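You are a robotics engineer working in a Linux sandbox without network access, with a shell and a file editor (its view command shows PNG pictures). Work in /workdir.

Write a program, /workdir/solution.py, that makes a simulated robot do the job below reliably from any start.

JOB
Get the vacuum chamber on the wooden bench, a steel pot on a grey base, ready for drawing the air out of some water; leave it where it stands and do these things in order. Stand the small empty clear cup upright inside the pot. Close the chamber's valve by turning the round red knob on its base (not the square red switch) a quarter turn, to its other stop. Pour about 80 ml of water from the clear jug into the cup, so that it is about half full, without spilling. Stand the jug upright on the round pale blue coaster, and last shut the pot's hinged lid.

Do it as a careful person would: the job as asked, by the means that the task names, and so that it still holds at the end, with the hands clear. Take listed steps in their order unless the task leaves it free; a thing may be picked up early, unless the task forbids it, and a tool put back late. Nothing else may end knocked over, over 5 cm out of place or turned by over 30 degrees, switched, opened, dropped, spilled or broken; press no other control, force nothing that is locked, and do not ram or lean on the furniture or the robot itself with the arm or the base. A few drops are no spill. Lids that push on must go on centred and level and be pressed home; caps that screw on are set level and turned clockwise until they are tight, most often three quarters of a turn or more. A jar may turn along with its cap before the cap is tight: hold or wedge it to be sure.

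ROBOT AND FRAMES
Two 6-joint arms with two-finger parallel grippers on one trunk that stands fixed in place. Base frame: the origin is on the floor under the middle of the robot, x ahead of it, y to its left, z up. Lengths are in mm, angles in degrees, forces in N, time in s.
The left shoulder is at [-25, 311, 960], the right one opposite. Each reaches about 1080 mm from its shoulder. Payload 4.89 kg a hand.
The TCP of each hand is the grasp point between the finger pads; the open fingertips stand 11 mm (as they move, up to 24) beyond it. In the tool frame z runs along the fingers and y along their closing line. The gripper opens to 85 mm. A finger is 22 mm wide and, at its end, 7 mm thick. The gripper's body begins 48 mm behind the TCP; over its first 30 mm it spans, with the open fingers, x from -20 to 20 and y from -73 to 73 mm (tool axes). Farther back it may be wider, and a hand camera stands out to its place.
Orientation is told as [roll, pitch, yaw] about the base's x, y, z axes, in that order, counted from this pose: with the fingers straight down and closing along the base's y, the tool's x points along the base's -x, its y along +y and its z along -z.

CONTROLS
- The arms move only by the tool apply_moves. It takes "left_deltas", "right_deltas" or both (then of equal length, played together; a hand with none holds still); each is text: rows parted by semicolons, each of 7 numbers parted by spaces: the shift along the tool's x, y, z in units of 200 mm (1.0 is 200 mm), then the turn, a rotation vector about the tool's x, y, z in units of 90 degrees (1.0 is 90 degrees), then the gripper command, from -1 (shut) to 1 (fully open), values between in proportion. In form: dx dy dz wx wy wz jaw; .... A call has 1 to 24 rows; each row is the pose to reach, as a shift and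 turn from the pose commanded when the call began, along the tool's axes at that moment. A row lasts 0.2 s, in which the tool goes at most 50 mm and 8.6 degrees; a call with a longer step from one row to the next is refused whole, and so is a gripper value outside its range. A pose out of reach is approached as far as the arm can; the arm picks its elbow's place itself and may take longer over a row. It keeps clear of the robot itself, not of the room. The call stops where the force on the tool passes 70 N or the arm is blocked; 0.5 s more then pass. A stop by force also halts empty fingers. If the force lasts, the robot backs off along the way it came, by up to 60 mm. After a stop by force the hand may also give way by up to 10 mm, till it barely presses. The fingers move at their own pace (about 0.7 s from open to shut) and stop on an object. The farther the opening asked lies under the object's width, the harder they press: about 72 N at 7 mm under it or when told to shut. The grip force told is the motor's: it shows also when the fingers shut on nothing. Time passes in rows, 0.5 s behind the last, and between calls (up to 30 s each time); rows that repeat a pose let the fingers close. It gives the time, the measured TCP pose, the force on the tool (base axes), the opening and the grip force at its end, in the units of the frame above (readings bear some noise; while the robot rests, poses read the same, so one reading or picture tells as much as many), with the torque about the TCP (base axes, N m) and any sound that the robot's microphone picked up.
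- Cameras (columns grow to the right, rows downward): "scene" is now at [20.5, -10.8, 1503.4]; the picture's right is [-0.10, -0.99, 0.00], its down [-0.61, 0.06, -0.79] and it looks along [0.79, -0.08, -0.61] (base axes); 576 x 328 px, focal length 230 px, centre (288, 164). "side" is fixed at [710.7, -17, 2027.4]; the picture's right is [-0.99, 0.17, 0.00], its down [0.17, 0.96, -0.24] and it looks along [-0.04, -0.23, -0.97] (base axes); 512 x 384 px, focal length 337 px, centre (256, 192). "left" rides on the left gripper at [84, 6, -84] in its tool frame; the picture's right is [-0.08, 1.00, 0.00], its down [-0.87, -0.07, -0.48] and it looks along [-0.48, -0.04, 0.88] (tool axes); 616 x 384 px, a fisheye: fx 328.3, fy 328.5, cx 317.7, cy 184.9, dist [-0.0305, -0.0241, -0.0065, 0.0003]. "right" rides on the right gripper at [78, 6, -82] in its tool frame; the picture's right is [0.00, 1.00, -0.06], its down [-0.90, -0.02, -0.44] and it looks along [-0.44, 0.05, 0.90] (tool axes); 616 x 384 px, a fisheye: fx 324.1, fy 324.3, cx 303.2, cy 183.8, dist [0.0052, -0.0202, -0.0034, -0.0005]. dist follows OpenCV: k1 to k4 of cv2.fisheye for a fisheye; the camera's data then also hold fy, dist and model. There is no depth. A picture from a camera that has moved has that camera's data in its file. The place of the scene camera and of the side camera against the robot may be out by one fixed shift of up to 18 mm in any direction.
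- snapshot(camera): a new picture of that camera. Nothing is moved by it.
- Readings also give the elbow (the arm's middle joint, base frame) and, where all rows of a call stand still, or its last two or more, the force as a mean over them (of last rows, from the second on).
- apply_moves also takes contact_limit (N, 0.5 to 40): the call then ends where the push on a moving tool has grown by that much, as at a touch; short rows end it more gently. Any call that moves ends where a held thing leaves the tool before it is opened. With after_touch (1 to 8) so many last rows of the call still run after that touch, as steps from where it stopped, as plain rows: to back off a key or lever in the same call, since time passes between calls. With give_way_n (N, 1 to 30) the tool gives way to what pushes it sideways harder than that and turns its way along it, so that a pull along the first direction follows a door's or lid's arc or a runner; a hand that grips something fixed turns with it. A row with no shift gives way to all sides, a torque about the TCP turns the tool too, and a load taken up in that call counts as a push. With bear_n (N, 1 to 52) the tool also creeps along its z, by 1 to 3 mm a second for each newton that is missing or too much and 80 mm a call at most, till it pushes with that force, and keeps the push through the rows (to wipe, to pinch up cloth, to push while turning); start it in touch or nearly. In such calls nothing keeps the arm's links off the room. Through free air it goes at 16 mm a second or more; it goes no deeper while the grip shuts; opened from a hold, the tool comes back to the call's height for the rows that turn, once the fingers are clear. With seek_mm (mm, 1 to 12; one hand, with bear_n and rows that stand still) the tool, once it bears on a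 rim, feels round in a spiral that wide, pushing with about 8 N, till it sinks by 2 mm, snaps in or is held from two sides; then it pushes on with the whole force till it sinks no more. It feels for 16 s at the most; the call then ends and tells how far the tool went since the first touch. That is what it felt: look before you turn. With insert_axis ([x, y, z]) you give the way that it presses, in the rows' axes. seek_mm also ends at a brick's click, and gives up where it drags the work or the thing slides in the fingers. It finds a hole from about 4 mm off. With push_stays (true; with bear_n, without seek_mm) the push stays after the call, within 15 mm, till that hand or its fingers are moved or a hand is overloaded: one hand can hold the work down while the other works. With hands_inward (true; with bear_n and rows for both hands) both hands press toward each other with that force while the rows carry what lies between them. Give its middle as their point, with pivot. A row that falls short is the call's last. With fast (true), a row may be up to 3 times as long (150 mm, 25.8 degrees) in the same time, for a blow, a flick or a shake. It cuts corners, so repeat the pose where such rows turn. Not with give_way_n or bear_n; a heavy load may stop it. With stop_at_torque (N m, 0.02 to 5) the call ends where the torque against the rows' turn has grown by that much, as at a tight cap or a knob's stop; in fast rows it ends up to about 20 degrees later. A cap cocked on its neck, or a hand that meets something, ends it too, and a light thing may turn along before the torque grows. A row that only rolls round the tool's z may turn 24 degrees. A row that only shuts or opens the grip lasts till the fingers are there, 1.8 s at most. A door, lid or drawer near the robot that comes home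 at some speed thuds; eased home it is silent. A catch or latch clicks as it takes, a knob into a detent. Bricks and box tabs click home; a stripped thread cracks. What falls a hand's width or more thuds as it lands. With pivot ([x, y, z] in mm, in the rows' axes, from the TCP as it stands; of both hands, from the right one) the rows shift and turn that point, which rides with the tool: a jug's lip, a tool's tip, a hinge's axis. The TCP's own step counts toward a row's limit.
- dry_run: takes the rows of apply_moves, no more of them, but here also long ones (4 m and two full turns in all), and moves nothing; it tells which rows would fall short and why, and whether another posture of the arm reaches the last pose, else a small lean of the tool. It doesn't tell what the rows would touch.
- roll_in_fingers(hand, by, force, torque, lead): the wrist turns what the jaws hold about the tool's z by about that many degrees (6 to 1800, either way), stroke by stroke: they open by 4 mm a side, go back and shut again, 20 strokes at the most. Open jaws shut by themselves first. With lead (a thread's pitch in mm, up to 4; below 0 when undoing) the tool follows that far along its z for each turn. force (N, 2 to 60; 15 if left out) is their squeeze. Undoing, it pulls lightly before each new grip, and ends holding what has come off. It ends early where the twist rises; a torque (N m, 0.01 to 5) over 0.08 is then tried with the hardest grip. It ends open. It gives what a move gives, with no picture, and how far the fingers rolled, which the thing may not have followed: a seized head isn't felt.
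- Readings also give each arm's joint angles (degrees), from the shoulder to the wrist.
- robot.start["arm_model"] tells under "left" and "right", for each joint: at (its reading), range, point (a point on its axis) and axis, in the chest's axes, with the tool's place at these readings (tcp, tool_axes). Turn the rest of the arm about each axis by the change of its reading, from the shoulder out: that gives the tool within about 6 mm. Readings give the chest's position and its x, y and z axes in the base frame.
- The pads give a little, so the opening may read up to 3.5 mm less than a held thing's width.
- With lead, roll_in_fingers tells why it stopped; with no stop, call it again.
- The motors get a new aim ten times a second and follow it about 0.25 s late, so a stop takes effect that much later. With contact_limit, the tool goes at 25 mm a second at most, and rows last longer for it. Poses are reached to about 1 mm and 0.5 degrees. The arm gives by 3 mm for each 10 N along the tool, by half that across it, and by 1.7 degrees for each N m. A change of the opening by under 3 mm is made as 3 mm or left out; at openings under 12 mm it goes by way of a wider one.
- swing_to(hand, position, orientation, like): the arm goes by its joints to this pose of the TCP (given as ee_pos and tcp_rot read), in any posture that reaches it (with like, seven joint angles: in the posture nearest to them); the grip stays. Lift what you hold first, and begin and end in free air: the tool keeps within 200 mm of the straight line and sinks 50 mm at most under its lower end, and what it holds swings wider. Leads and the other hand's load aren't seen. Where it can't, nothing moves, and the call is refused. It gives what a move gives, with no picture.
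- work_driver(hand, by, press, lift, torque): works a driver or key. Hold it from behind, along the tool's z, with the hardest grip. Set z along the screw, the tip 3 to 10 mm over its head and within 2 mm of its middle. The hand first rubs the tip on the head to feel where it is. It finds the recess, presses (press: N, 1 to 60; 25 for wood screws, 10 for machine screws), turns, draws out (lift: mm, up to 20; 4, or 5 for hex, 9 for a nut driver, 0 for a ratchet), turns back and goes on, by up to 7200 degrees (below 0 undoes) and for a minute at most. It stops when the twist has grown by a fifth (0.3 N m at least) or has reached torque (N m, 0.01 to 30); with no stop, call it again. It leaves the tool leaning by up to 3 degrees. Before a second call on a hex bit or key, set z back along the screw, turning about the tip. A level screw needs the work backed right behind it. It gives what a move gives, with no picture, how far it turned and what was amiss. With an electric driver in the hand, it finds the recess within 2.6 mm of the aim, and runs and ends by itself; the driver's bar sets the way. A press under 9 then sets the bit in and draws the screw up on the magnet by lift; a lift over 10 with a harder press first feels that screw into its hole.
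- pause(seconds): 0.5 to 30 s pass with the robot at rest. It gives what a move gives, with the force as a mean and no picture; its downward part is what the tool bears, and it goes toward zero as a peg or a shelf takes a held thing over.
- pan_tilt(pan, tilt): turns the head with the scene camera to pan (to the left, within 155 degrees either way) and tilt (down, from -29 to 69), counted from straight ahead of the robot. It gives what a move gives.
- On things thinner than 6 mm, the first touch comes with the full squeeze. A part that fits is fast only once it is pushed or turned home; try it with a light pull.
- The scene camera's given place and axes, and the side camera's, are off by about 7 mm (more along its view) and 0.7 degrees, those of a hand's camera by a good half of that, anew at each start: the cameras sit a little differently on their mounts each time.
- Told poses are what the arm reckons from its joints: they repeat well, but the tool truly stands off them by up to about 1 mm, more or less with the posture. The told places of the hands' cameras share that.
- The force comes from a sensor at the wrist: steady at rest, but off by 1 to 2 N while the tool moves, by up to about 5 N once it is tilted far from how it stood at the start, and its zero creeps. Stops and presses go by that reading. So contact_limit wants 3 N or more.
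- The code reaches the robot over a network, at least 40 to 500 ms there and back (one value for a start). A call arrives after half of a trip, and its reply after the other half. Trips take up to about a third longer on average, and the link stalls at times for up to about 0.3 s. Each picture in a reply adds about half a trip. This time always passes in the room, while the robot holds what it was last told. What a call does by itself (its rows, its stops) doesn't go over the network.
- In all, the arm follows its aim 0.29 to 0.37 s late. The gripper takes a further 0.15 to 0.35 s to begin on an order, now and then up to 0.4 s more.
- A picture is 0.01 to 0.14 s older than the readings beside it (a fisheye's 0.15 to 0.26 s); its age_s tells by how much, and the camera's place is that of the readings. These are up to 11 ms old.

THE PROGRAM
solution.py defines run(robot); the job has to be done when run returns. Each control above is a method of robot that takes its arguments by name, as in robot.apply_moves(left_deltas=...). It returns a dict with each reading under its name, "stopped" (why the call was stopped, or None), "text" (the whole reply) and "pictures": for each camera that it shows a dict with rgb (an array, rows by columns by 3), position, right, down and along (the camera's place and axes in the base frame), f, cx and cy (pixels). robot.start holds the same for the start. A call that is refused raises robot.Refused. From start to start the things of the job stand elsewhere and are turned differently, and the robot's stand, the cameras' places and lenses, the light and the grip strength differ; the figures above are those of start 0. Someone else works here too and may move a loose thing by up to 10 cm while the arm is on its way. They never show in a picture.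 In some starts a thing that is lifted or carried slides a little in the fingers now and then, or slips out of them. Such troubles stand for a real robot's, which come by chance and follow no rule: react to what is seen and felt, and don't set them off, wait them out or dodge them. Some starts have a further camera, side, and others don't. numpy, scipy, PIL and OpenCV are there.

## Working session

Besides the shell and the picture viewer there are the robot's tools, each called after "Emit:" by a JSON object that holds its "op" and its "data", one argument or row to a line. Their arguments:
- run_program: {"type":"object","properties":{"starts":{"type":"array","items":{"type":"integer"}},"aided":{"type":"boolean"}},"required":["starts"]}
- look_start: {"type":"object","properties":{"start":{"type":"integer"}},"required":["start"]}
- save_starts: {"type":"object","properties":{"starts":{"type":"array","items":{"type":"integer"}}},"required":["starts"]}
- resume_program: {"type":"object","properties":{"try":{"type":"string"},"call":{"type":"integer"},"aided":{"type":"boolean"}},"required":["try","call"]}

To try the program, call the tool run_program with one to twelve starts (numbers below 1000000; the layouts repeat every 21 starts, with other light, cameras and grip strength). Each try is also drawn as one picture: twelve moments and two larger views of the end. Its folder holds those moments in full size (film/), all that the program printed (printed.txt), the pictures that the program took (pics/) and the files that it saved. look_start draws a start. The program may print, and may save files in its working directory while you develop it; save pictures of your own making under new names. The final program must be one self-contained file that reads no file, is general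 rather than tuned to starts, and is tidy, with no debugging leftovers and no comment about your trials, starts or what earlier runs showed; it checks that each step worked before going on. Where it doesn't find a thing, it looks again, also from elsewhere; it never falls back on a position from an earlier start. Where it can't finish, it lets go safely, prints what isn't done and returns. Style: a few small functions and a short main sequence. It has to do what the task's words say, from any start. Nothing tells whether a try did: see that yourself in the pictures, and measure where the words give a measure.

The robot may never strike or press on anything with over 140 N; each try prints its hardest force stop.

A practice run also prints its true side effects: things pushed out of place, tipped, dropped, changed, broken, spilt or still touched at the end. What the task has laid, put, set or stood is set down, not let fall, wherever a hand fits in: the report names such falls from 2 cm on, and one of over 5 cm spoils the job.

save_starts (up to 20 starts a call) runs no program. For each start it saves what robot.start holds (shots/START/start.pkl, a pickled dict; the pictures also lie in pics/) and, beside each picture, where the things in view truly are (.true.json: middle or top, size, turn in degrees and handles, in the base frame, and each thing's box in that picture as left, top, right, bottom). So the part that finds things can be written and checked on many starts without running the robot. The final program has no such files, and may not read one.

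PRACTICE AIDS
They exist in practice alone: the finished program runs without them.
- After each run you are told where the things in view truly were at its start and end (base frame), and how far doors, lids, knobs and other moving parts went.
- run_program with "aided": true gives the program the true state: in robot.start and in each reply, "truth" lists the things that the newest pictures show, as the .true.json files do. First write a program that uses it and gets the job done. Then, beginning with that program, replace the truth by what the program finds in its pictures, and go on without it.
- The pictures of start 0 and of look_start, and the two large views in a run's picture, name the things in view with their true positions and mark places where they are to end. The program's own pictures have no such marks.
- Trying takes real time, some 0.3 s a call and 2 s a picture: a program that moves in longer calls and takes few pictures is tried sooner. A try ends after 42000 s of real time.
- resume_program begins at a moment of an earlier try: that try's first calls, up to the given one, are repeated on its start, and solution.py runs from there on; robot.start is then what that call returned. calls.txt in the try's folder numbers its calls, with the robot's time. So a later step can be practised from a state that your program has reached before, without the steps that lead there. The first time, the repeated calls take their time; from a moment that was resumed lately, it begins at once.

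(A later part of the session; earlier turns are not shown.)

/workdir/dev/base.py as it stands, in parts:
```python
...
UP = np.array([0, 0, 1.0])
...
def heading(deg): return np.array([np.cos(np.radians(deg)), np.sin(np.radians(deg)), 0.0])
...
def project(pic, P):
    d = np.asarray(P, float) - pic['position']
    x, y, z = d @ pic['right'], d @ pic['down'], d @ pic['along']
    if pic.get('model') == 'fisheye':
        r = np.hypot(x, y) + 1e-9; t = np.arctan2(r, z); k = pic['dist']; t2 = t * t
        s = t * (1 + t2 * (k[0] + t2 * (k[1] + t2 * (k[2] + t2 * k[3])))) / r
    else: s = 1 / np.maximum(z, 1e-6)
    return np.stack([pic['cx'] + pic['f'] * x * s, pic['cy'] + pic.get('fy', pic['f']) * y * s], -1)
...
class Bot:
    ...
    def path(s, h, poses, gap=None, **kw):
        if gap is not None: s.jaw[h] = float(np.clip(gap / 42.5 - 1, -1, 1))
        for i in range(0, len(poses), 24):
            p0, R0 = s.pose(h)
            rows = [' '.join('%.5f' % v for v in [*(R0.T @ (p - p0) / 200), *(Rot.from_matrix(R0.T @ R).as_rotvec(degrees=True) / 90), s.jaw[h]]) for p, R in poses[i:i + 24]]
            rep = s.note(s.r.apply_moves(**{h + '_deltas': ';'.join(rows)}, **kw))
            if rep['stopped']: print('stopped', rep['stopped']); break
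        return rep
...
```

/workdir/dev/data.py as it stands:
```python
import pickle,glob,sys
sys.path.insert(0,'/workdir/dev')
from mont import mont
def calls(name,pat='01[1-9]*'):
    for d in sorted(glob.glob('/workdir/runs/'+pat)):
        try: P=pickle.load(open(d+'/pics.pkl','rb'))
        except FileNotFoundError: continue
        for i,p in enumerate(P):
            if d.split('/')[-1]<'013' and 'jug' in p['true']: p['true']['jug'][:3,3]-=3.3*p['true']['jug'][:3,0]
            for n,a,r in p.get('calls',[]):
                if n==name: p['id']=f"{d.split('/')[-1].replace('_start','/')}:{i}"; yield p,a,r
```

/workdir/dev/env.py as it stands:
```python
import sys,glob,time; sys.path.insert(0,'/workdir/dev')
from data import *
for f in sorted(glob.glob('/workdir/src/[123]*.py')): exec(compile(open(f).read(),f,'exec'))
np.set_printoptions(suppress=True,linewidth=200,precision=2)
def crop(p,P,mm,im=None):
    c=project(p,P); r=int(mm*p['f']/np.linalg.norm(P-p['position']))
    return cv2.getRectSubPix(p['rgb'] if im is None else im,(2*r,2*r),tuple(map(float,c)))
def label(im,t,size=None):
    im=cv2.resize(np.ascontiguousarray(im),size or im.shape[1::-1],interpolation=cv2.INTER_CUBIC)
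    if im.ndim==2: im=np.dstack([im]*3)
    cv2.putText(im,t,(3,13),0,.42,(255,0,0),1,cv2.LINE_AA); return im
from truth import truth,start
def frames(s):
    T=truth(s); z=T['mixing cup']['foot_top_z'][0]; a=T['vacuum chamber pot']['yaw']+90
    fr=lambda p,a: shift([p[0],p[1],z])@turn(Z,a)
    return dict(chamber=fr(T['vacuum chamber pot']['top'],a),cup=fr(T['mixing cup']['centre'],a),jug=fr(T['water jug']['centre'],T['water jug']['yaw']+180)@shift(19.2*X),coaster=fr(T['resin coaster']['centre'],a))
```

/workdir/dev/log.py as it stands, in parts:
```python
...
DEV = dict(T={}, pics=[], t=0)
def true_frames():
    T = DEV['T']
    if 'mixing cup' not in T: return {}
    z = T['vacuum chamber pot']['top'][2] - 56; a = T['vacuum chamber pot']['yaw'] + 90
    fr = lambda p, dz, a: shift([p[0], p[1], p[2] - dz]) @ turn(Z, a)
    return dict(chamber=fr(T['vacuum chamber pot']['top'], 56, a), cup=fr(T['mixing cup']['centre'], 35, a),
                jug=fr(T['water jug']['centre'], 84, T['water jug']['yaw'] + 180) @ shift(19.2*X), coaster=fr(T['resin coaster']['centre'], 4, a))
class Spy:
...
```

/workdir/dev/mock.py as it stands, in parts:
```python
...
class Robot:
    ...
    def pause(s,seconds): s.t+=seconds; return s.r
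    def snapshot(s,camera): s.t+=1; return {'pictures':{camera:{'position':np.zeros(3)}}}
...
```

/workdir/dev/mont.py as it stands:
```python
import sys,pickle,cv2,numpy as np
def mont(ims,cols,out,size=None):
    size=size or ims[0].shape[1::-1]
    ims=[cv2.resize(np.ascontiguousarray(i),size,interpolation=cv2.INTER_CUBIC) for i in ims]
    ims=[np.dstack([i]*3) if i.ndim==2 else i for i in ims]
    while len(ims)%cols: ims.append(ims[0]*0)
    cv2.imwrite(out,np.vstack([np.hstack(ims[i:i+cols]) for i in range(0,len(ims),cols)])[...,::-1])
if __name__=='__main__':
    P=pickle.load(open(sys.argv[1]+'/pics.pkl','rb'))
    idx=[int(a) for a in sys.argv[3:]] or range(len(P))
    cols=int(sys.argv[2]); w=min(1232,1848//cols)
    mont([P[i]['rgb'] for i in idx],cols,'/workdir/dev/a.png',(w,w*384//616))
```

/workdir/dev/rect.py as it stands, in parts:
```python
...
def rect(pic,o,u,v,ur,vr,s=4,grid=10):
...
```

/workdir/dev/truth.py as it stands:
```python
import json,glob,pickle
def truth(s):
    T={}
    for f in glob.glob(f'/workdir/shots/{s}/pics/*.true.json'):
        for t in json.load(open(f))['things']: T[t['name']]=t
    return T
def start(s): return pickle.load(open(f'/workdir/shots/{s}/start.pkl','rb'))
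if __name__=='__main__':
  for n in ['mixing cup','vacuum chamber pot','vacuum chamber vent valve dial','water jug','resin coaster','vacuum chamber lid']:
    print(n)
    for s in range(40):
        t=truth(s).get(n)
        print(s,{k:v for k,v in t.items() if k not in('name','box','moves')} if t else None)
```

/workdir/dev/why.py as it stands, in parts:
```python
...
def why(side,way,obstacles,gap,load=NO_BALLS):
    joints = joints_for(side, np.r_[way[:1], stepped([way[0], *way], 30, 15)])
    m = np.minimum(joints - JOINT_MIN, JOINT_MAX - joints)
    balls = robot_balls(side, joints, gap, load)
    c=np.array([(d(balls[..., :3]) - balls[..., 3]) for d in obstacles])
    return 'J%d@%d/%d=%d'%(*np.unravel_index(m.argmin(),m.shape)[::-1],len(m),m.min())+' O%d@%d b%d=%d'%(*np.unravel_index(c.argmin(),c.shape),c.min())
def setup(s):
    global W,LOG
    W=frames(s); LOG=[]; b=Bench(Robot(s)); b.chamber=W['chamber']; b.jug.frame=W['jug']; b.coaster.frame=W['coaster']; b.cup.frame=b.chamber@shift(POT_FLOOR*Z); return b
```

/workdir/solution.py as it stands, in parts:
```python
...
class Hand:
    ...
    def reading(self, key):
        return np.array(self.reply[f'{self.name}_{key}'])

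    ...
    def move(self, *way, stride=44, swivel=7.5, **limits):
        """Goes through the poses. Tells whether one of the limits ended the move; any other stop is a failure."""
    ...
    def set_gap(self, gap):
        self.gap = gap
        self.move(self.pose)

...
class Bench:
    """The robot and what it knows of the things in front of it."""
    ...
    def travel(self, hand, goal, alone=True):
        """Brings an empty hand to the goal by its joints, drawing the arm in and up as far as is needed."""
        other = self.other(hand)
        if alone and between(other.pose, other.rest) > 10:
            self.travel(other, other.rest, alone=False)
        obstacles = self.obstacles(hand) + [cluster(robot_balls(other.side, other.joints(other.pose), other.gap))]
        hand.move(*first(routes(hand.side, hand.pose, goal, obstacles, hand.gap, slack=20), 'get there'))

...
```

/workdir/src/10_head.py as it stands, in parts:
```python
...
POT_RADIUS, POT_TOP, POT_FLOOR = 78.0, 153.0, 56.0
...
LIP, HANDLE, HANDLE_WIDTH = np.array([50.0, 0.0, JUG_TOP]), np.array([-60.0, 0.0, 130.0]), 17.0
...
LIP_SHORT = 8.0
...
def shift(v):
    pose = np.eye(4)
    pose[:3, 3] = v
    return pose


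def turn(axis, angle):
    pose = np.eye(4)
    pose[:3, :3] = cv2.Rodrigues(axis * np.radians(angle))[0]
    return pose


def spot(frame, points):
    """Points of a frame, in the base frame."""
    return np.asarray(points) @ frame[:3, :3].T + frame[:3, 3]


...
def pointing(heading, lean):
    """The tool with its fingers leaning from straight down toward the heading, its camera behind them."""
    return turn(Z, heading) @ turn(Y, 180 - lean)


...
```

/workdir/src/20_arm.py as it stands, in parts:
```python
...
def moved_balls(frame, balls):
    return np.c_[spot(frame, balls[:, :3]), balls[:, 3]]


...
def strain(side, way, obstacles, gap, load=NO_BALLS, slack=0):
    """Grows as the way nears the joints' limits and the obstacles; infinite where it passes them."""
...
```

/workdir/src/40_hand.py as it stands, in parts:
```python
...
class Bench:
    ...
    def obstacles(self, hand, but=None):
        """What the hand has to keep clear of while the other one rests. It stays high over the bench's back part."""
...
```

```bash
cd /workdir && cat > dev/h2.py <<'EOF'
exec(open('dev/env.py').read())
import glob, pickle, re
pat=sys.argv[1]
for d in sorted(glob.glob('runs/'+pat)):
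    P=pickle.load(open(d+'/pics.pkl','rb')); L=open(d+'/log.txt').read().split('\n')
    gap={}; g=None
    for l in L:
        m=re.search(r'gap ([\d.]+)/([\d.]+)',l)
        if m and 'travel' not in l: g=m.group(1)+'/'+m.group(2)[:-2]
        m=re.search(r'pic(\d+)',l)
        if m: gap[int(m.group(1))]=g
    out=''
    for i,p in enumerate(P):
        if not p.get('calls') or p['calls'][0][0]!='find_held_jug': continue
        T=p['pose'][p['cam']]; c=spot(np.linalg.inv(T),np.array(p['truth']['water jug']['centre']))
        if 'grasp' in p['tag']:
            c0=cl=c; gl=gap[i]; out+=f"\n{d[5:]} {p['cam'][0]} lean {np.degrees(np.arccos(-T[2,2])):.0f} c{c.round()} {i}:{gap[i]}"
        elif np.linalg.norm(c-cl)>2.5 or abs(float(gap[i].split('/')[0])-float(gl.split('/')[0]))>0.7:
            out+=f" | {i}:{(c-c0).round()} {gap[i]}"; cl=c; gl=gap[i]
    print(out,end='')
EOF
python dev/h2.py '013*'
```

```text
013_start10 l lean 45 c[-3.  0. 65.] 22:16.3/88
013_start11 l lean 15 c[21.  0. 61.] 22:21.1/36 | 23:[ 4. -0. -1.] 21.1/36 | 24:[ 7.  0. -2.] 21.1/36 | 25:[-2.  0. -0.] 20.7/36
013_start11 l lean 75 c[-32.   1.  55.] 37:16.3/35 | 48:[-2. -0. -1.] 16.3/35
013_start11 l lean 75 c[-31.  -1.  55.] 76:16.6/35 | 80:[-2.  1. -1.] 16.3/35 | 105:[-5.  1. -2.] 16.3/35
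013_start11 l lean 75 c[-32.   1.  56.] 116:16.3/35 | 124:[-3. -0. -1.] 16.3/35
013_start11 l lean 75 c[-32.   1.  55.] 156:16.3/35 | 163:[-2. -0. -1.] 16.3/34
013_start12 l lean 60 c[-16.  -2.  61.] 22:18.4/73 | 31:[-0.  1. -4.] 19.7/70 | 32:[-3.  1. -6.] 19.7/68 | 46:[-5.  1. -9.] 18.7/68
013_start13 l lean 15 c[21. -0. 62.] 22:22.4/93
013_start13 l lean 30 c[ 9.  0. 66.] 42:17.2/92
013_start13 l lean 30 c[ 9.  0. 67.] 62:17.2/92
013_start13 l lean 30 c[ 9.  1. 65.] 82:17.2/92
013_start15 l lean 15 c[19. -0. 63.] 23:22.4/76 | 24:[1. 0. 0.] 21.6/77 | 25:[-0. -0.  0.] 20.4/76 | 26:[-6. -1.  1.] 17.2/76 | 29:[ 0. -1. 11.] 18.0/76
013_start15 l lean 15 c[19. -0. 63.] 39:22.4/76 | 41:[ 1. -0.  0.] 21.6/76 | 42:[-7. -0.  1.] 18.0/76
013_start15 l lean 15 c[20.  0. 64.] 51:22.4/76 | 52:[ 3. -0. -0.] 22.4/76 | 54:[-2. -0.  1.] 21.6/76 | 57:[-6.  0.  2.] 17.2/76
013_start15 l lean 15 c[20. -0. 63.] 70:22.4/77 | 72:[ 1.  0. -0.] 21.6/76 | 74:[-2. -1.  0.] 21.6/77 | 76:[-9. -1.  2.] 17.2/77 | 79:[-12.  -0.   3.] 17.2/77 | 85:[-6. -0.  3.] 17.2/76 | 89:[2. 0. 2.] 17.2/76 | 93:[10.  1. -0.] 17.2/77 | 95:[17.  2. -1.] 16.8/77 | 98:[17.  0.  1.] 16.8/76
013_start16 l lean 15 c[20. -0. 64.] 22:22.3/70
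013_start16 l lean 15 c[19.  1. 64.] 42:22.9/71
013_start16 l lean 30 c[ 9. -0. 67.] 62:17.1/70 | 82:[6. 0. 0.] 17.1/70 | 84:[12.  0. -1.] 17.1/70 | 88:[14.  1. -2.] 17.1/70 | 91:[ 4.  1. -0.] 17.1/70 | 92:[-1.  1.  0.] 17.1/71
013_start17 l lean 45 c[-3. -0. 64.] 22:17.3/66 | 38:[ 3. -0.  4.] 16.0/67
013_start17 l lean 45 c[-3. -1. 64.] 58:16.3/67
013_start18 l lean 60 c[-17.   0.  62.] 23:16.4/29 | 25:[-3. -1.  0.] 16.4/29 | 26:[-6. -0. -1.] 16.4/29 | 28:[-9. -1. -2.] 16.4/29 | 30:[-13.  -0.  -5.] 16.4/29
013_start18 l lean 60 c[-16.   0.  62.] 65:16.4/29 | 67:[-3. -0. -0.] 16.4/29 | 68:[-6.  0. -1.] 16.4/29 | 71:[-9. -0. -3.] 16.4/29 | 72:[-13.   1.  -4.] 16.0/29 | 87:[-14.  -0.  -2.] 16.0/30 | 89:[-9.  0.  2.] 16.4/29 | 94:[-14.   0.  -0.] 16.4/29
013_start18 l lean 60 c[-16.  -0.  61.] 105:16.7/29 | 106:[-3. -0. -0.] 16.7/29 | 108:[-6. -0. -2.] 16.4/29
013_start22 r lean 45 c[-2. -0. 64.] 23:16.3/61 | 37:[2. 0. 6.] 16.1/62 | 51:[-1.  1.  5.] 16.1/61
013_start29 l lean 15 c[21.  1. 63.] 22:22.0/78 | 31:[-9. -1.  2.] 17.2/78 | 33:[-6. -0.  2.] 17.2/78 | 34:[ 0. -1.  1.] 17.2/78 | 39:[-9.  0.  2.] 17.2/78
013_start29 l lean 15 c[21.  1. 63.] 50:22.0/78
013_start29 r lean 15 c[23.  7. 63.] 66:22.0/78 | 67:[-3.  0.  0.] 20.5/78 | 75:[ 5.  2. -1.] 19.6/78 | 78:[ 6.  1. -0.] 17.6/78 | 81:[-9.  1.  3.] 17.6/78
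013_start29 r lean 15 c[22.  7. 63.] 91:21.6/78 | 93:[-3.  0.  1.] 21.1/78 | 101:[-6.  1.  1.] 18.5/79 | 104:[1. 1. 0.] 17.6/78 | 105:[10. -3. -1.] 17.2/78 | 110:[-12.  -5.   3.] 17.2/78
013_start33 l lean 60 c[-16.  -0.  59.] 22:22.4/59 | 23:[-4. -0. -2.] 22.4/59 | 33:[-1. -0. -2.] 21.3/59 | 43:[ 2.  1. -1.] 21.3/59 | 47:[-2.  1. -2.] 21.3/59
```

```bash
cd /workdir && cat dev/rect.py; cat dev/base.py | head -70; ls runs/004_start9 runs/005_start9 runs/006_start9 runs/007_start9; cat > dev/h3.py <<'EOF'
exec(open('dev/env.py').read())
best=[]
for d in sorted(glob.glob('runs/01[1-9]*')):
    P=pickle.load(open(d+'/pics.pkl','rb'))
    for i,p in enumerate(P):
        if p['cam']=='scene' or 'jug' not in p['true'] or p['truth']['water jug'].get('tilt',0)>1: continue
        F=p['true']['jug']; c=spot(np.linalg.inv(F),p['position'])-HANDLE
        u=project(p,spot(F,HANDLE))
        if 30<u[0]<580 and 30<u[1]<350: best.append((abs(c[1])/np.linalg.norm(c)**2,d,i,c.round()))
for b in sorted(best,key=lambda b:-b[0])[:8]: print(b)
EOF
python dev/h3.py
```

```text
import sys; sys.path.insert(0,'/workdir/dev')
from base import *
from mont import mont
def rect(pic,o,u,v,ur,vr,s=4,grid=10):
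    U,V=np.meshgrid(np.arange(ur[0],ur[1],1/s),np.arange(vr[1],vr[0],-1/s))
    P=np.array(o)+U[...,None]*np.array(u)+V[...,None]*np.array(v)
    m=project(pic,P).astype(np.float32)-0.5
    im=cv2.remap(pic['rgb'],m[...,0],m[...,1],cv2.INTER_CUBIC)
    if grid:
      for a in range(int(np.ceil(ur[0]/grid))*grid,ur[1],grid):
        for b in range(int(np.ceil(vr[0]/grid))*grid,vr[1],grid):
            cv2.circle(im,(int((a-ur[0])*s),int((vr[1]-b)*s)),2 if a%50==0 and b%50==0 else 1,(0,255,0) if a and b else (255,0,0),-1)
    return im
import numpy as np, cv2, pickle
from scipy.spatial.transform import Rotation as Rot
DOWN = np.diag([-1.0, 1.0, -1.0])
UP = np.array([0, 0, 1.0])
def unit(v):
    v = np.asarray(v, float); return v / np.linalg.norm(v, axis=-1, keepdims=True)
def turn(axis, deg): return Rot.from_rotvec(unit(axis) * np.radians(deg)).as_matrix()
def heading(deg): return np.array([np.cos(np.radians(deg)), np.sin(np.radians(deg)), 0.0])
def tool(az, tilt, roll=0):
    """fingers point along azimuth az, tilt from straight down; roll 0: camera below/behind, 180: camera on top"""
    return turn(UP, az) @ turn([0, 1, 0], -tilt) @ DOWN @ turn(UP, roll)
def project(pic, P):
    d = np.asarray(P, float) - pic['position']
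    x, y, z = d @ pic['right'], d @ pic['down'], d @ pic['along']
    if pic.get('model') == 'fisheye':
        r = np.hypot(x, y) + 1e-9; t = np.arctan2(r, z); k = pic['dist']; t2 = t * t
        s = t * (1 + t2 * (k[0] + t2 * (k[1] + t2 * (k[2] + t2 * k[3])))) / r
    else: s = 1 / np.maximum(z, 1e-6)
    return np.stack([pic['cx'] + pic['f'] * x * s, pic['cy'] + pic.get('fy', pic['f']) * y * s], -1)
def rays(pic, uv):
    uv = np.asarray(uv, float)
    x = (uv[..., 0] - pic['cx']) / pic['f']; y = (uv[..., 1] - pic['cy']) / pic.get('fy', pic['f'])
    z = np.ones_like(x)
    if pic.get('model') == 'fisheye':
        r = np.hypot(x, y) + 1e-9; T = np.linspace(0, 1.3, 300); k = pic['dist']
        t = np.interp(r, T * (1 + k[0]*T**2 + k[1]*T**4 + k[2]*T**6 + k[3]*T**8), T)
        x, y, z = x * np.sin(t) / r, y * np.sin(t) / r, np.cos(t)
    return unit(x[..., None] * pic['right'] + y[..., None] * pic['down'] + z[..., None] * pic['along'])
def on_plane(pic, uv, z):
    d = rays(pic, uv); return pic['position'] + d * ((z - pic['position'][2]) / d[..., 2])[..., None]
class Bot:
    def __init__(s, robot):
        s.r = robot; s.last = robot.start; s.jaw = {'left': 1.0, 'right': 1.0}; s.T = {}; s.pics = []
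        s.note(robot.start)
    def note(s, rep):
        if 'left_ee_pos' in rep: s.last = rep
        for t in rep.get('truth', []) if not isinstance(rep.get('truth'), dict) else rep['truth']['things']: s.T[t['name']] = t
        return rep
    def pose(s, h):
        return np.array(s.last[h + '_ee_pos']), Rot.from_euler('xyz', s.last[h + '_tcp_rot'], degrees=True).as_matrix() @ DOWN
    def path(s, h, poses, gap=None, **kw):
        if gap is not None: s.jaw[h] = float(np.clip(gap / 42.5 - 1, -1, 1))
        for i in range(0, len(poses), 24):
            p0, R0 = s.pose(h)
            rows = [' '.join('%.5f' % v for v in [*(R0.T @ (p - p0) / 200), *(Rot.from_matrix(R0.T @ R).as_rotvec(degrees=True) / 90), s.jaw[h]]) for p, R in poses[i:i + 24]]
            rep = s.note(s.r.apply_moves(**{h + '_deltas': ';'.join(rows)}, **kw))
            if rep['stopped']: print('stopped', rep['stopped']); break
        return rep
    def move(s, h, p=None, R=None, gap=None, step=40, ang=7, **kw):
        p0, R0 = s.pose(h)
        p = p0 if p is None else np.asarray(p, float); R = R0 if R is None else R
        w = Rot.from_matrix(R @ R0.T).as_rotvec()
        n = int(max(1, np.ceil(np.linalg.norm(p - p0) / step), np.ceil(np.degrees(np.linalg.norm(w)) / ang)))
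        return s.path(h, [(p0 + (p - p0) * t, Rot.from_rotvec(w * t).as_matrix() @ R0) for t in np.arange(1, n + 1) / n], gap, **kw)
    def snap(s, c, tag=''):
        rep = s.note(s.r.snapshot(camera=c)); pic = dict(rep['pictures'][c]); pic['tag'] = tag; pic['cam'] = c
        pic['truth'] = dict(s.T); pic['pose'] = {h: s.pose(h) for h in ('left', 'right')}
        s.pics.append(pic); return pic
    def dump(s): pickle.dump(s.pics, open('pics.pkl', 'wb'))
def show(rep, h, tag=''):
    print(tag, 't', rep['time'], rep[h+'_ee_pos'], rep[h+'_tcp_rot'], 'F', rep.get(h+'_mean force') or rep[h+'_force'], 'T', rep[h+'_wrist_torque'], 'gap', rep[h+'_finger_gap'], rep[h+'_grasp_force'], {k: str(v)[:100] for k, v in rep.items() if not k.startswith(('left_', 'right_', 'chest', 'head', 'left joints', 'right joints')) and k not in ('text', 'time', 'stopped', 'truth', 'pictures')})
runs/004_start9:
calls.txt
film
film.png
pics
pics.pkl
printed.txt
solution.py

runs/005_start9:
calls.txt
film
film.png
pics
pics.pkl
printed.txt
solution.py

runs/006_start9:
calls.txt
film
film.png
pics
pics.pkl
printed.txt
solution.py

runs/007_start9:
calls.txt
film
film.png
pics
printed.txt
solution.py
(np.float64(0.0027853145640762142), 'runs/011_start0', 9, array([ -53., -202.,  170.]))
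(np.float64(0.0024868523019076164), 'runs/013_start16', 15, array([ 13., 175., 199.]))
(np.float64(0.0022775509045839335), 'runs/013_start18', 15, array([ -74., -152.,  196.]))
(np.float64(0.0022528648386900487), 'runs/012_start24', 9, array([-21., 171., 215.]))
(np.float64(0.0021764750528664657), 'runs/012_start22', 9, array([  62., -204.,  220.]))
(np.float64(0.002146391432929511), 'runs/013_start15', 63, array([-79., 218., 218.]))
(np.float64(0.0019489497636518101), 'runs/013_start15', 16, array([-72., 144., 219.]))
(np.float64(0.0018781385462910546), 'runs/013_start18', 16, array([-107., -160.,  219.]))
```

```bash
cd /workdir && cat > dev/h4.py <<'EOF'
import sys; sys.path.insert(0,'dev')
from rect import *
import glob
best=[]
for d in sorted(glob.glob('runs/00*'))+['runs/010_start9']:
    try: P=pickle.load(open(d+'/pics.pkl','rb'))
    except: continue
    for i,p in enumerate(P):
        t=p['truth'].get('water jug')
        if not t or p['cam']=='scene': continue
        if t.get('tilt',0)>1: continue
        u=heading(t['yaw']+180); o=np.array(t['centre'])-84*UP+19.2*u
        c=p['position']-(o-60*u+130*UP); px=project(p,o-60*u+120*UP)
        if 30<px[0]<580 and 30<px[1]<350: best.append((abs(c@np.cross(UP,u))/(c@c),d,i,p,o,u))
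best.sort(key=lambda b:-b[0])
print([(b[:3]) for b in best[:3]])
cv2.imwrite('/tmp/a.png',np.hstack([rect(b[3],b[4],b[5],UP,(-100,0),(50,180),s=5) for b in best[:2]])[...,::-1])
EOF
python dev/h4.py
```

```text
[(np.float64(0.0036657662743165742), 'runs/003_start9', 2), (np.float64(0.003396704643924577), 'runs/003_start9', 1), (np.float64(0.001490844039660171), 'runs/003_start9', 0)]
```

View /tmp/a.png

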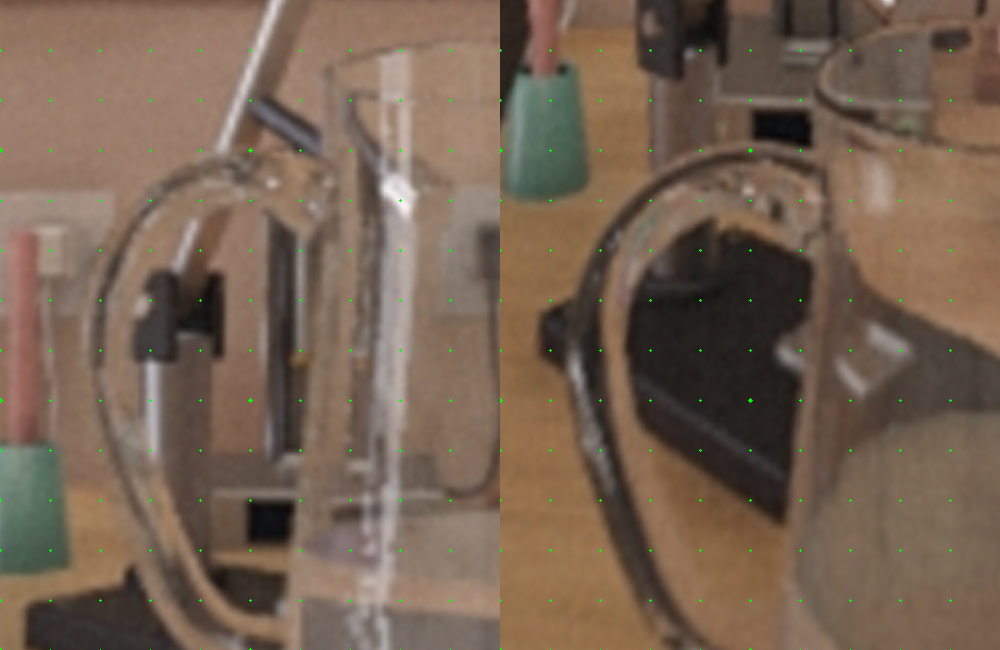

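```bash
cd /workdir && cat > dev/h5.py <<'EOF'
exec(open('dev/env.py').read())
d=sys.argv[1]; a,b=map(int,sys.argv[2:4])
P=pickle.load(open(f'runs/{d}/pics.pkl','rb'))
for i,p in list(enumerate(P))[a:b]:
    if not p.get('calls') or p['calls'][0][0]!='find_held_jug': continue
    T=p['pose'][p['cam']]; t=p['truth']['water jug']; c=spot(np.linalg.inv(T),np.array(t['centre'])); r=p['calls'][0][2]
    lean=np.degrees(np.arctan2(T[2,0],-T[2,2]))
    print(i,f"lean {lean:.0f} tilt {t.get('tilt')} sum {lean+t.get('tilt'):.0f} seen {np.degrees(np.arccos(r[2,2])) if r is not None else -1:.0f} z{t['centre'][2]:.0f}",c.round(),end=' | ')
EOF
python dev/h5.py 013_start18 65 100; echo; echo; python dev/h5.py 013_start18 105 150;  echo; echo; python dev/h5.py 013_start16 76 95; grep -i "T \[" runs/008_start13/printed.txt | cut -c1-200 | head -12
```

```text
65 lean 60 tilt 0 sum 60 seen 1 z891 [-16.   0.  62.] | 66 lean 60 tilt 1 sum 61 seen 1 z891 [-18.   0.  62.] | 67 lean 61 tilt 2 sum 63 seen 1 z893 [-19.  -0.  62.] | 68 lean 61 tilt 4 sum 65 seen 3 z894 [-23.   0.  60.] | 69 lean 62 tilt 4 sum 66 seen 3 z895 [-23.   0.  59.] | 70 lean 63 tilt 4 sum 67 seen 3 z895 [-25.   1.  59.] | 71 lean 64 tilt 4 sum 68 seen 3 z895 [-25.  -0.  59.] | 72 lean 65 tilt 6 sum 71 seen 4 z896 [-29.   1.  57.] | 73 lean 66 tilt 4 sum 70 seen 3 z895 [-30.   0.  57.] | 74 lean 70 tilt 2 sum 72 seen 1 z905 [-31.   0.  56.] | 75 lean 70 tilt 2 sum 72 seen 1 z921 [-31.   0.  56.] | 76 lean 69 tilt 3 sum 72 seen 2 z925 [-31.  -0.  56.] | 77 lean 71 tilt 1 sum 72 seen 1 z928 [-31.   0.  56.] | 78 lean 56 tilt 16 sum 72 seen 16 z965 [-31.   0.  56.] | 79 lean 38 tilt 34 sum 72 seen 33 z1010 [-31.  -0.  56.] | 80 lean 26 tilt 46 sum 72 seen 46 z1044 [-31.  -0.  56.] | 81 lean 26 tilt 46 sum 72 seen 46 z1044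 [-31.  -0.  57.] | 82 lean 26 tilt 46 sum 72 seen 46 z1045 [-31.   0.  56.] | 83 lean 26 tilt 46 sum 72 seen 46 z1044 [-31.   0.  56.] | 84 lean 26 tilt 44 sum 70 seen 44 z1043 [-30.   0.  59.] | 85 lean 25 tilt 45 sum 70 seen 48 z1043 [-30.  -0.  59.] | 86 lean 25 tilt 45 sum 70 seen 48 z1043 [-30.  -0.  59.] | 87 lean 27 tilt 43 sum 70 seen 43 z1041 [-30.  -0.  60.] | 88 lean 26 tilt 44 sum 70 seen 44 z1042 [-31.  -0.  59.] | 89 lean 25 tilt 41 sum 66 seen 40 z1041 [-26.   1.  64.] | 90 lean 21 tilt 45 sum 66 seen 45 z1043 [-25.   0.  65.] | 91 lean 20 tilt 46 sum 66 seen 45 z1043 [-25.   0.  64.] | 92 lean 30 tilt 36 sum 66 seen 35 z1015 [-25.   0.  65.] | 93 lean 48 tilt 18 sum 66 seen 17 z968 [-26.  -0.  64.] | 94 lean 66 tilt 5 sum 71 seen 5 z924 [-31.   0.  62.] | 95 lean 71 tilt 0 sum 71 seen 1 z926 [-30.  -0.  61.] | 96 lean 70 tilt 0 sum 70 seen 1 z922 [-31.   0.  62.] | 97 lean 70 tilt 0 sum 70 seen 1 z903 [-31.   0.  62.] | 

105 lean 60 tilt 0 sum 60 seen 1 z891 [-16.  -0.  61.] | 106 lean 61 tilt 2 sum 63 seen 0 z892 [-20.  -0.  61.] | 107 lean 60 tilt 3 sum 63 seen 1 z893 [-20.  -0.  60.] | 108 lean 61 tilt 4 sum 65 seen 3 z895 [-22.  -0.  59.] | 109 lean 61 tilt 4 sum 65 seen 2 z894 [-22.   1.  60.] | 110 lean 64 tilt 1 sum 65 seen 0 z906 [-22.  -1.  60.] | 111 lean 64 tilt 2 sum 66 seen 0 z922 [-23.  -0.  60.] | 112 lean 63 tilt 2 sum 65 seen 1 z925 [-23.  -0.  59.] | 113 lean 64 tilt 2 sum 66 seen 1 z927 [-23.  -0.  60.] | 114 lean 49 tilt 17 sum 66 seen 16 z964 [-23.   0.  59.] | 115 lean 31 tilt 34 sum 65 seen 33 z1009 [-23.   0.  60.] | 116 lean 20 tilt 46 sum 66 seen 45 z1044 [-23.   1.  59.] | 117 lean 20 tilt 46 sum 66 seen 45 z1044 [-23.   1.  59.] | 118 lean 20 tilt 46 sum 66 seen 45 z1044 [-23.   0.  60.] | 119 lean 20 tilt 46 sum 66 seen 45 z1044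 [-23.  -0.  59.] | 120 lean 20 tilt 46 sum 66 seen 45 z1043 [-24.   0.  60.] | 121 lean 20 tilt 46 sum 66 seen 48 z1043 [-23.  -0.  60.] | 122 lean 23 tilt 43 sum 66 seen 46 z1031 [-23.   0.  59.] | 124 lean 20 tilt 45 sum 65 seen 44 z1029 [-23.  -0.  60.] | 126 lean 13 tilt 53 sum 66 seen 52 z1031 [-23.  -0.  59.] | 128 lean 19 tilt 46 sum 65 seen 45 z1034 [-23.   1.  60.] | 129 lean 20 tilt 45 sum 65 seen 45 z1044 [-23.   0.  60.] | 130 lean 19 tilt 46 sum 65 seen 45 z1044 [-23.   1.  60.] | 131 lean 19 tilt 46 sum 65 seen 45 z1044 [-23.   0.  59.] | 132 lean 20 tilt 46 sum 66 seen 45 z1044 [-24.   1.  60.] | 133 lean 20 tilt 46 sum 66 seen 45 z1045 [-23.   0.  59.] | 134 lean 32 tilt 34 sum 66 seen 33 z1009 [-23.   0.  59.] | 135 lean 49 tilt 16 sum 65 seen 15 z964 [-23.  -0.  59.] | 136 lean 65 tilt 1 sum 66 seen 1 z928 [-23.   0.  59.] | 137 lean 65 tilt 1 sum 66 seen 1 z926 [-24.  -1.  59.] | 138 lean 65 tilt 1 sum 66 seen 0 z923 [-24.   0.  59.] | 139 lean 64 tilt 2 sum 66 seen 0 z909 [-24.  -0.  59.] | 

76 lean -4 tilt 33 sum 29 seen 33 z1001 [ 9.  0. 66.] | 77 lean -15 tilt 45 sum 30 seen 44 z1032 [ 9. -0. 66.] | 78 lean -15 tilt 44 sum 29 seen 44 z1031 [10. -1. 66.] | 79 lean -15 tilt 44 sum 29 seen 43 z1031 [10. -0. 67.] | 80 lean -17 tilt 45 sum 28 seen 45 z1023 [10. -0. 66.] | 82 lean -20 tilt 45 sum 25 seen 46 z1020 [14. -0. 67.] | 84 lean -25 tilt 45 sum 20 seen 49 z1016 [20. -0. 66.] | 86 lean -21 tilt 41 sum 20 seen 45 z1017 [21. -0. 66.] | 87 lean -21 tilt 39 sum 18 seen 44 z1028 [22. -0. 65.] | 88 lean -22 tilt 40 sum 18 seen 44 z1027 [23.  0. 65.] | 89 lean -22 tilt 40 sum 18 seen 46 z1027 [23.  0. 65.] | 90 lean -4 tilt 21 sum 17 seen 26 z978 [23.  0. 65.] | 91 lean 15 tilt 12 sum 27 seen 13 z933 [12.  0. 66.] | 92 lean 29 tilt 2 sum 31 seen 2 z919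 [ 8.  0. 67.] | 93 lean 31 tilt 0 sum 31 seen 1 z920 [ 8.  1. 67.] | 94 lean 31 tilt 1 sum 32 seen 0 z904 [ 8. -0. 66.] | 
```

```bash
cd /workdir && sed -i 's/(-100,0),(50,180),s=5/(-90,65),(-5,180),s=4/' dev/h4.py && python dev/h4.py && python - <<'EOF'
import json,glob
seen=set()
for f in sorted(glob.glob('/workdir/shots/*/pics/*scene.true.json')):
    T=json.load(open(f)); T=T['things'] if isinstance(T,dict) else T
    for t in T:
        if t['name']=='water jug': seen.add(str(t.get('size'))); last=t
print(seen,last)
EOF
```

```text
[(np.float64(0.0036657662743165742), 'runs/003_start9', 2), (np.float64(0.003396704643924577), 'runs/003_start9', 1), (np.float64(0.001490844039660171), 'runs/003_start9', 0)]
{'[140.0, 95.0, 168.0]'} {'name': 'water jug', 'centre': [668.0, 394.0, 887.0], 'size': [140.0, 95.0, 168.0], 'yaw': 95.0, 'tilt': 0, 'foot_top_z': [803.0, 971.0], 'handles': [[662.0, 458.0, 910.0]], 'box': [144, 179, 192, 230]}
```

View /tmp/a.png

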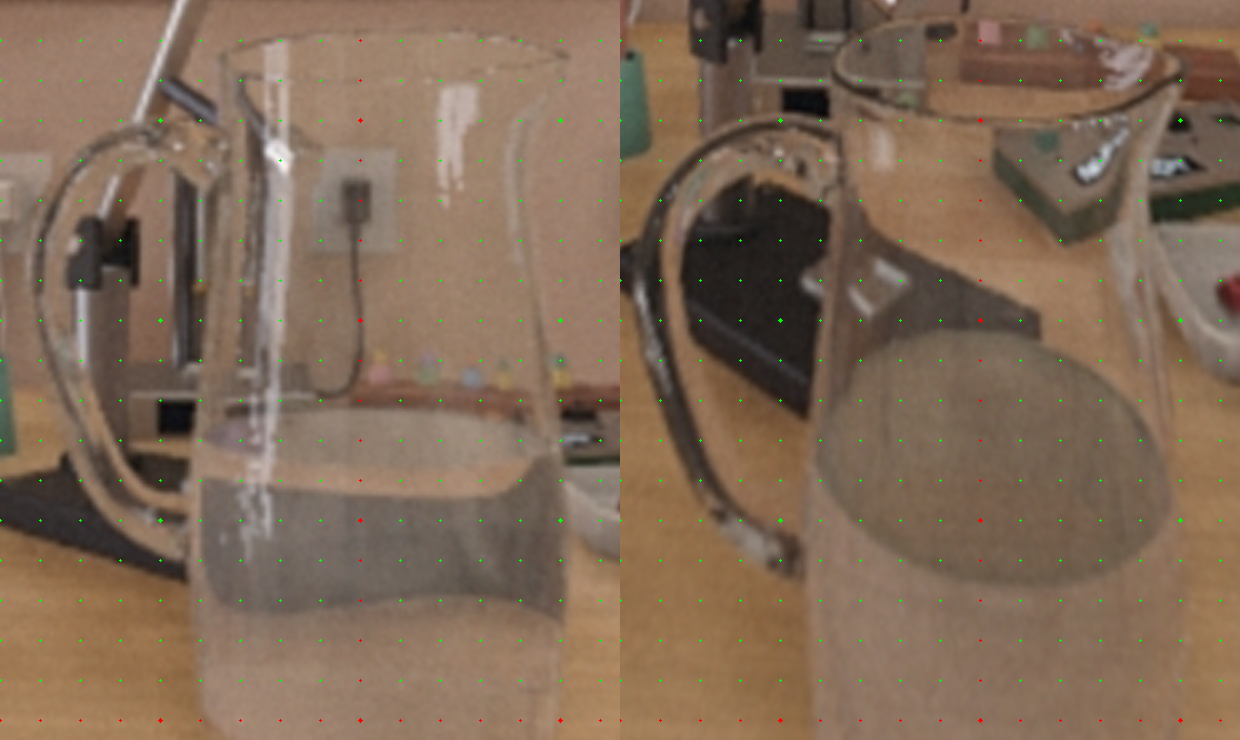

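```bash
cd /workdir && cat dev/mock.py dev/mk.sh dev/why.py; cp -r src src_handle_v1
```

```text
"""Kinematic stand-in for the robot: checks the planner on all layouts."""
import sys,time; sys.path.insert(0,'/workdir/dev')
from truth import truth,start
import glob
for f in sorted(glob.glob('/workdir/src/[1245]*.py')): exec(compile(open(f).read(),f,'exec'))
def frames(s):
    T=truth(s); z=T['mixing cup']['foot_top_z'][0]; a=T['vacuum chamber pot']['yaw']+90
    fr=lambda p,a: shift([p[0],p[1],z])@turn(Z,a)
    return dict(chamber=fr(T['vacuum chamber pot']['top'],a),cup=fr(T['mixing cup']['centre'],a),jug=fr(T['water jug']['centre'],T['water jug']['yaw']+180)@shift(19.2*X),coaster=fr(T['resin coaster']['centre'],a))
class Robot:
    class Refused(Exception): pass
    def __init__(s,n):
        s.start=start(n); s.r=dict(s.start); s.t=0; s.P={h:Hand(s,h,1).pose for h in('left','right')}; s.held=None; s.worst=(99,'')
    def apply_moves(s,**k):
        h='left' if 'left_deltas' in k else 'right'; rows=np.array([r.split() for r in k[h+'_deltas'].split(';')],float); P0=s.P[h]
        D=shift(rows[-1,:3]*200); D[:3,:3]=Rotation.from_rotvec(rows[-1,3:6]*90,degrees=True).as_matrix(); P=s.P[h]=P0@D
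        if k.get('contact_limit')==8: P=s.P[h]=sys._getframe(2).f_locals['shut']
        gap=(rows[-1,6]+1)*42.5; s.t+=.2*len(rows)+.9; fn=sys._getframe(2).f_code.co_name; g={60:65,16:20.5,0:17}.get(round(gap))
        name={60:'cup',0:'jug'}.get(round(gap))
        if name and not s.held: s.held=(h,name,np.linalg.inv(P)@W[name])
        if s.held and s.held[0]==h:
            if name: W[name]=P@s.held[2]
            else: W[s.held[1]][2,3]=W['chamber'][2,3]; s.held=None
        if fn=='travel':
            L=sys._getframe(2).f_locals; way=sys._getframe(1).f_locals['part']; b=robot_balls(L['hand'].side,joints_for(L['hand'].side,way),gap)
            c=[(d(b[...,:3])-b[...,3]).min() for d in L['obstacles']]; s.worst=min(s.worst,(round(min(c)),f'{np.argmin(c)} {sys._getframe(3).f_code.co_name}'))
        s.r={**s.r,h+'_ee_pos':P[:3,3].copy(),h+'_tcp_rot':Rotation.from_matrix(P[:3,:3]*[-1,1,-1]).as_euler('xyz',degrees=True),h+'_finger_gap':g or gap,h+'_grasp_force':30 if g else 0,h+'_mean force':[0,0,-9*(g==17)],
             'stopped':'touch' if 'stop_at_torque' in k or (fn=='set_down' and 'contact_limit' in k) or k.get('contact_limit')==8 else None}
        return s.r
    def pause(s,seconds): s.t+=seconds; return s.r
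    def snapshot(s,camera): s.t+=1; return {'pictures':{camera:{'position':np.zeros(3)}}}
def finder(n):
    def f(p,g,reach):
        F=W[n].copy(); F[2,3]=g[2,3] if n!='jug' else W['chamber'][2,3]+8*(between(W['jug'],W['coaster'])<40)
        if n!='jug': F[:3,:3]=g[:3,:3]
        return F if between(F,g)<(reach or 8) else None
    return f
find_cup,find_jug,find_coaster=map(finder,('cup','jug','coaster'))
find_chamber=lambda p:W['chamber'].copy(); find_rim=lambda p,r:W['chamber'].copy(); find_held_jug=lambda p,f:f; find_knob=lambda p,c:c
def fill_cup(b,h,hd,w): g=h.grip; b.filled=True; LOG.append('=> %s lean %d h %d watch d=%d'%(h.name[0],np.degrees(np.arccos(-g[2,2]))+.5,hd,np.linalg.norm(spot(w.pose,CAMERA)-spot(b.cup.frame,45*Z))))
_ranked=ranked
def ranked(cost,*ch):
    r=_ranked(cost,*ch); fn=sys._getframe(1).f_code.co_name
    if fn in('plan_cup','pour_plans'): LOG.append(fn[:6]+':'+(','.join(o.name[0] if isinstance(o,Hand) else str(o) for o in r[0])+'(%.1f/%d)'%(cost(*r[0]),len(r)) if r else 'NONE'))
    elif not r and fn!='routes': LOG.append('no '+fn+'<'+sys._getframe(2).f_code.co_name)
    return r
if __name__=='__main__':
  for s in eval(sys.argv[1]):
    W=frames(s%21); LOG=[]; r=Robot(s%21); t=time.time(); rng=np.random.default_rng(s)
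    if s>=21:
        n=rng.choice(['cup','jug','jug','coaster'])
        while 1:
            F=shift(spot(turn(Z,rng.uniform(0,360)),rng.uniform(50,100)*X))@W[n]@turn(Z,rng.uniform(-30,30)*(n=='jug')); l=(np.linalg.inv(W['chamber'])@F)[:3,3]
            if l[0]>-120 and abs(l[1])>150+30*(n=='jug') and (n=='cup' or between(F,W['jug' if n=='coaster' else 'coaster'])>105): break
        W[n]=F; LOG.append(f'{n}@{l[:2].round()}')
    print=lambda *a:LOG.extend(a)
    try: run(r)
    except Failed as e: LOG.append('FAILED '+str(e))
    del print; LOG=list(dict.fromkeys(LOG))
    print(s,'t',round(r.t),'cpu',round(time.time()-t),r.worst,*LOG,flush=True)
#!/bin/bash
cd /workdir; (python3 dev/mock.py "range($1,$2,2)" > dev/o1.txt 2>&1 &  python3 dev/mock.py "range($1+1,$2,2)" > dev/o2.txt 2>&1; wait); sort -n dev/o1.txt dev/o2.txt | sed 's/ All done.//; s/plan_c://g; s/pour_p://g'| cut -c1-330
exec(open('/workdir/dev/mock.py').read().split("if __name__")[0])
def why(side,way,obstacles,gap,load=NO_BALLS):
    joints = joints_for(side, np.r_[way[:1], stepped([way[0], *way], 30, 15)])
    m = np.minimum(joints - JOINT_MIN, JOINT_MAX - joints)
    balls = robot_balls(side, joints, gap, load)
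    c=np.array([(d(balls[..., :3]) - balls[..., 3]) for d in obstacles])
    return 'J%d@%d/%d=%d'%(*np.unravel_index(m.argmin(),m.shape)[::-1],len(m),m.min())+' O%d@%d b%d=%d'%(*np.unravel_index(c.argmin(),c.shape),c.min())
def setup(s):
    global W,LOG
    W=frames(s); LOG=[]; b=Bench(Robot(s)); b.chamber=W['chamber']; b.jug.frame=W['jug']; b.coaster.frame=W['coaster']; b.cup.frame=b.chamber@shift(POT_FLOOR*Z); return b
```

```bash
cd /workdir && cat > dev/f3.py <<'EOF'
exec(open('/workdir/dev/why.py').read())
def body_way(az,lean):
    aim=pointing(az,lean)@turn(Z,180); grip=shift(120*Z)@aim@shift(2*Z)
    return np.array([shift(25*Z)@grip@shift(-95*Z),grip@shift(-50*Z),grip])
def tilted_jug(bench, heading, tilt):
    frame = bench.cup.frame @ turn(Z, heading) @ shift(-LIP_SHORT * X)
    to_rim = POT_RADIUS + (frame - bench.chamber)[:3, 3] @ frame[:3, 0]
    return frame @ shift((POT_TOP - POT_FLOOR + 28 + to_rim / np.tan(np.radians(tilt))) * Z) @ turn(Y, tilt) @ shift(-LIP)
HANDLE_WIDTH=81
for s in eval(sys.argv[1]):
    b=setup(s); b.jug.open_gap=85; out=f'{s}: '
    for hand in b.hands:
      O=b.obstacles(hand,b.jug)
      for az in (90,-90):
        g=[]; 
        for lean in (90,80,70):
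            w=body_way(az,lean); load=moved_balls(np.linalg.inv(w[-1]),b.jug.balls)
            if strain(hand.side,b.jug.frame@w,O,85)<np.inf: g.append(lean)
        w=body_way(az,80); load=moved_balls(np.linalg.inv(w[-1]),b.jug.balls)
        yaws=sum(strain(hand.side,b.jug.frame@turn(Z,a)@w,O,85)<np.inf for a in range(0,360,10))*10
        hs=[h for h in range(-120,121,10) if strain(hand.side,np.array([tilted_jug(b,h,t) for t in (45,60,78)])@w[-1],O,81,load)<np.inf]
        out+=f" | {hand.name[0]}{'+-'[az<0]} {'GRIP' if g else '....'} {yaws:3d} pour {(str(hs[0])+'..'+str(hs[-1])) if hs else '-':9s}"
    print(out,flush=True)
EOF
python dev/f3.py "range(21)"
```

```text
0:  | l+ ....  20 pour -110..-80 | l- GRIP  20 pour 10..90    | r+ ....   0 pour -110..20  | r- ....   0 pour 60..110  
1:  | l+ ....  30 pour -110..-90 | l- GRIP  30 pour 10..90    | r+ ....   0 pour -110..20  | r- ....   0 pour 60..110  
2:  | l+ ....  40 pour -110..-80 | l- ....  40 pour 20..100   | r+ ....   0 pour -110..20  | r- ....   0 pour 80..110  
3:  | l+ GRIP  70 pour -110..0   | l- ....  70 pour -10..90   | r+ ....   0 pour -90..20   | r- ....   0 pour 90..110  
4:  | l+ ....  40 pour -110..-30 | l- GRIP  40 pour 20..90    | r+ ....   0 pour -100..20  | r- ....   0 pour 10..110  
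5:  | l+ ....  20 pour -110..-20 | l- ....  20 pour 20..90    | r+ ....   0 pour -90..20   | r- ....   0 pour 10..110  
6:  | l+ ....  40 pour -110..-30 | l- ....  40 pour 10..80    | r+ ....   0 pour -         | r- ....   0 pour -        
7:  | l+ ....  10 pour -110..-80 | l- ....  10 pour 10..100   | r+ ....   0 pour -110..20  | r- ....   0 pour 70..110  
8:  | l+ ....  40 pour -110..0   | l- ....  40 pour 10..80    | r+ ....   0 pour -90..20   | r- ....   0 pour 10..110  
9:  | l+ ....  30 pour -110..-20 | l- ....  30 pour -10..110  | r+ GRIP   0 pour -100..20  | r- ....   0 pour 80..110  
10:  | l+ ....  70 pour -110..0   | l- ....  70 pour -10..100  | r+ ....   0 pour -90..20   | r- ....   0 pour 90..110  
11:  | l+ GRIP  60 pour -110..-110 | l- GRIP  60 pour 10..80    | r+ ....   0 pour -110..-60 | r- GRIP   0 pour 40..110  
12:  | l+ ....  50 pour -110..-110 | l- ....  50 pour 10..70    | r+ ....   0 pour -110..-60 | r- ....   0 pour 40..110  
13:  | l+ ....  40 pour -110..-30 | l- ....  40 pour 10..90    | r+ ....   0 pour -100..20  | r- ....   0 pour 80..110  
14:  | l+ ....  50 pour -110..0   | l- ....  50 pour 10..80    | r+ ....   0 pour -80..20   | r- ....   0 pour 0..110   
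15:  | l+ .... 100 pour -30..10   | l- .... 100 pour -10..90   | r+ ....   0 pour -110..-30 | r- ....   0 pour 70..110  
16:  | l+ GRIP  80 pour -110..-10 | l- ....  80 pour -10..100  | r+ ....   0 pour -100..20  | r- ....   0 pour 90..110  
17:  | l+ ....  60 pour -110..0   | l- ....  60 pour 20..80    | r+ ....   0 pour -80..20   | r- ....   0 pour 0..110   
18:  | l+ ....  50 pour -110..-70 | l- GRIP  50 pour -10..110  | r+ ....   0 pour -100..20  | r- ....   0 pour 80..110  
19:  | l+ ....  20 pour -110..-80 | l- ....  20 pour 20..100   | r+ ....   0 pour -110..10  | r- ....   0 pour 70..110  
20:  | l+ GRIP  70 pour -110..-10 | l- ....  70 pour -10..100  | r+ ....   0 pour -90..20   | r- ....   0 pour 90..110  
```

```bash
cd /workdir && cat > dev/x1.py <<'EOF'

def run(robot):
    spy = DEV['spy'] = Spy(robot); b = Bench(spy); W = true_frames()
    b.chamber, b.jug.frame, b.coaster.frame = W['chamber'], W['jug'], W['coaster']
    def true_jug(h):
        spy.snapshot(camera=h.name); t = DEV['T']['water jug']; return t
    def report(h, tag):
        r = spy.pause(seconds=3); t = true_jug(h); T = h.pose; lean = np.degrees(np.arctan2(T[2, 0], -T[2, 2]))
        print(f"{tag}{lean:.0f}+{t['tilt']} c{spot(np.linalg.inv(T), np.array(t['centre']))[::2].round().astype(int)} T{np.array(r[h.name + '_wrist_torque']) @ T[:3, 1]:.2f}", end='; ')
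    def way(out, up, lean):
        g = shift([-out, 0, up]) @ pointing(0, lean) @ turn(Z, 180); return np.array([g @ shift(-60 * Z), g])
    h = min(b.hands, key=lambda h: strain(h.side, b.jug.frame @ way(60, 130, 45), b.obstacles(h, b.jug), 45))
    h.gap = 40; b.travel(h, b.jug.frame @ way(60, 130, 45)[0])
    if abs(DEV['T']['water jug']['yaw']) > 170:
        for x, z, lean in [(48, 145, 0), (52, 145, 0), (56, 144, 0), (60, 142, 10), (64, 139, 25), (68, 135, 40), (73, 128, 55), (77, 120, 65), (79, 110, 70), (78, 100, 70), (76, 90, 70), (74, 80, 65), (71, 70, 65)]:
            F = true_frames()['jug']; g = F @ way(x, z, lean)[1] @ shift(-14 * Z)
            try: h.move(g @ shift(-20 * Z), g, stride=20); h.set_gap(0); print((x, z), h.reading('finger_gap'), end='; '); h.set_gap(40); h.move(g @ shift(-20 * Z))
            except Failed as e: print(e)
        return
    for grip in [(60.7, 130, 45), (63, 126, 45), (64, 124, 55)]:
        true_jug(h); F = true_frames()['jug']; w = way(*grip); h.move(*F @ w, stride=15); h.set_gap(0)
        print('\n', grip, h.reading('finger_gap'), h.reading('grasp_force'), h.reading('force'), end=' '); report(h, 'g')
        h.move(shift(25 * Z) @ F @ w[1], stride=4); report(h, 'up'); report(h, '')
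        at = lambda t: shift(50 * Z) @ F @ shift(60 * Z) @ turn(Y, t) @ shift(-60 * Z) @ w[1]
        off = DEV['T']['water jug']['tilt']
        for t in (40, 52, 59):
            h.move(at(t - off), stride=8, swivel=2); report(h, '')
        report(h, ''); report(h, '')
        h.move(at(20), at(-off), stride=8, swivel=2.5); report(h, 'back')
        h.move(shift(-40 * Z) @ h.pose, stride=10); h.move(shift(-30 * Z) @ h.pose, stride=1.6, contact_limit=6); h.set_gap(40); h.move(F @ w[0])
EOF
cat src/*.py dev/log.py dev/x1.py > solution.py
```

```text
(no output)
```

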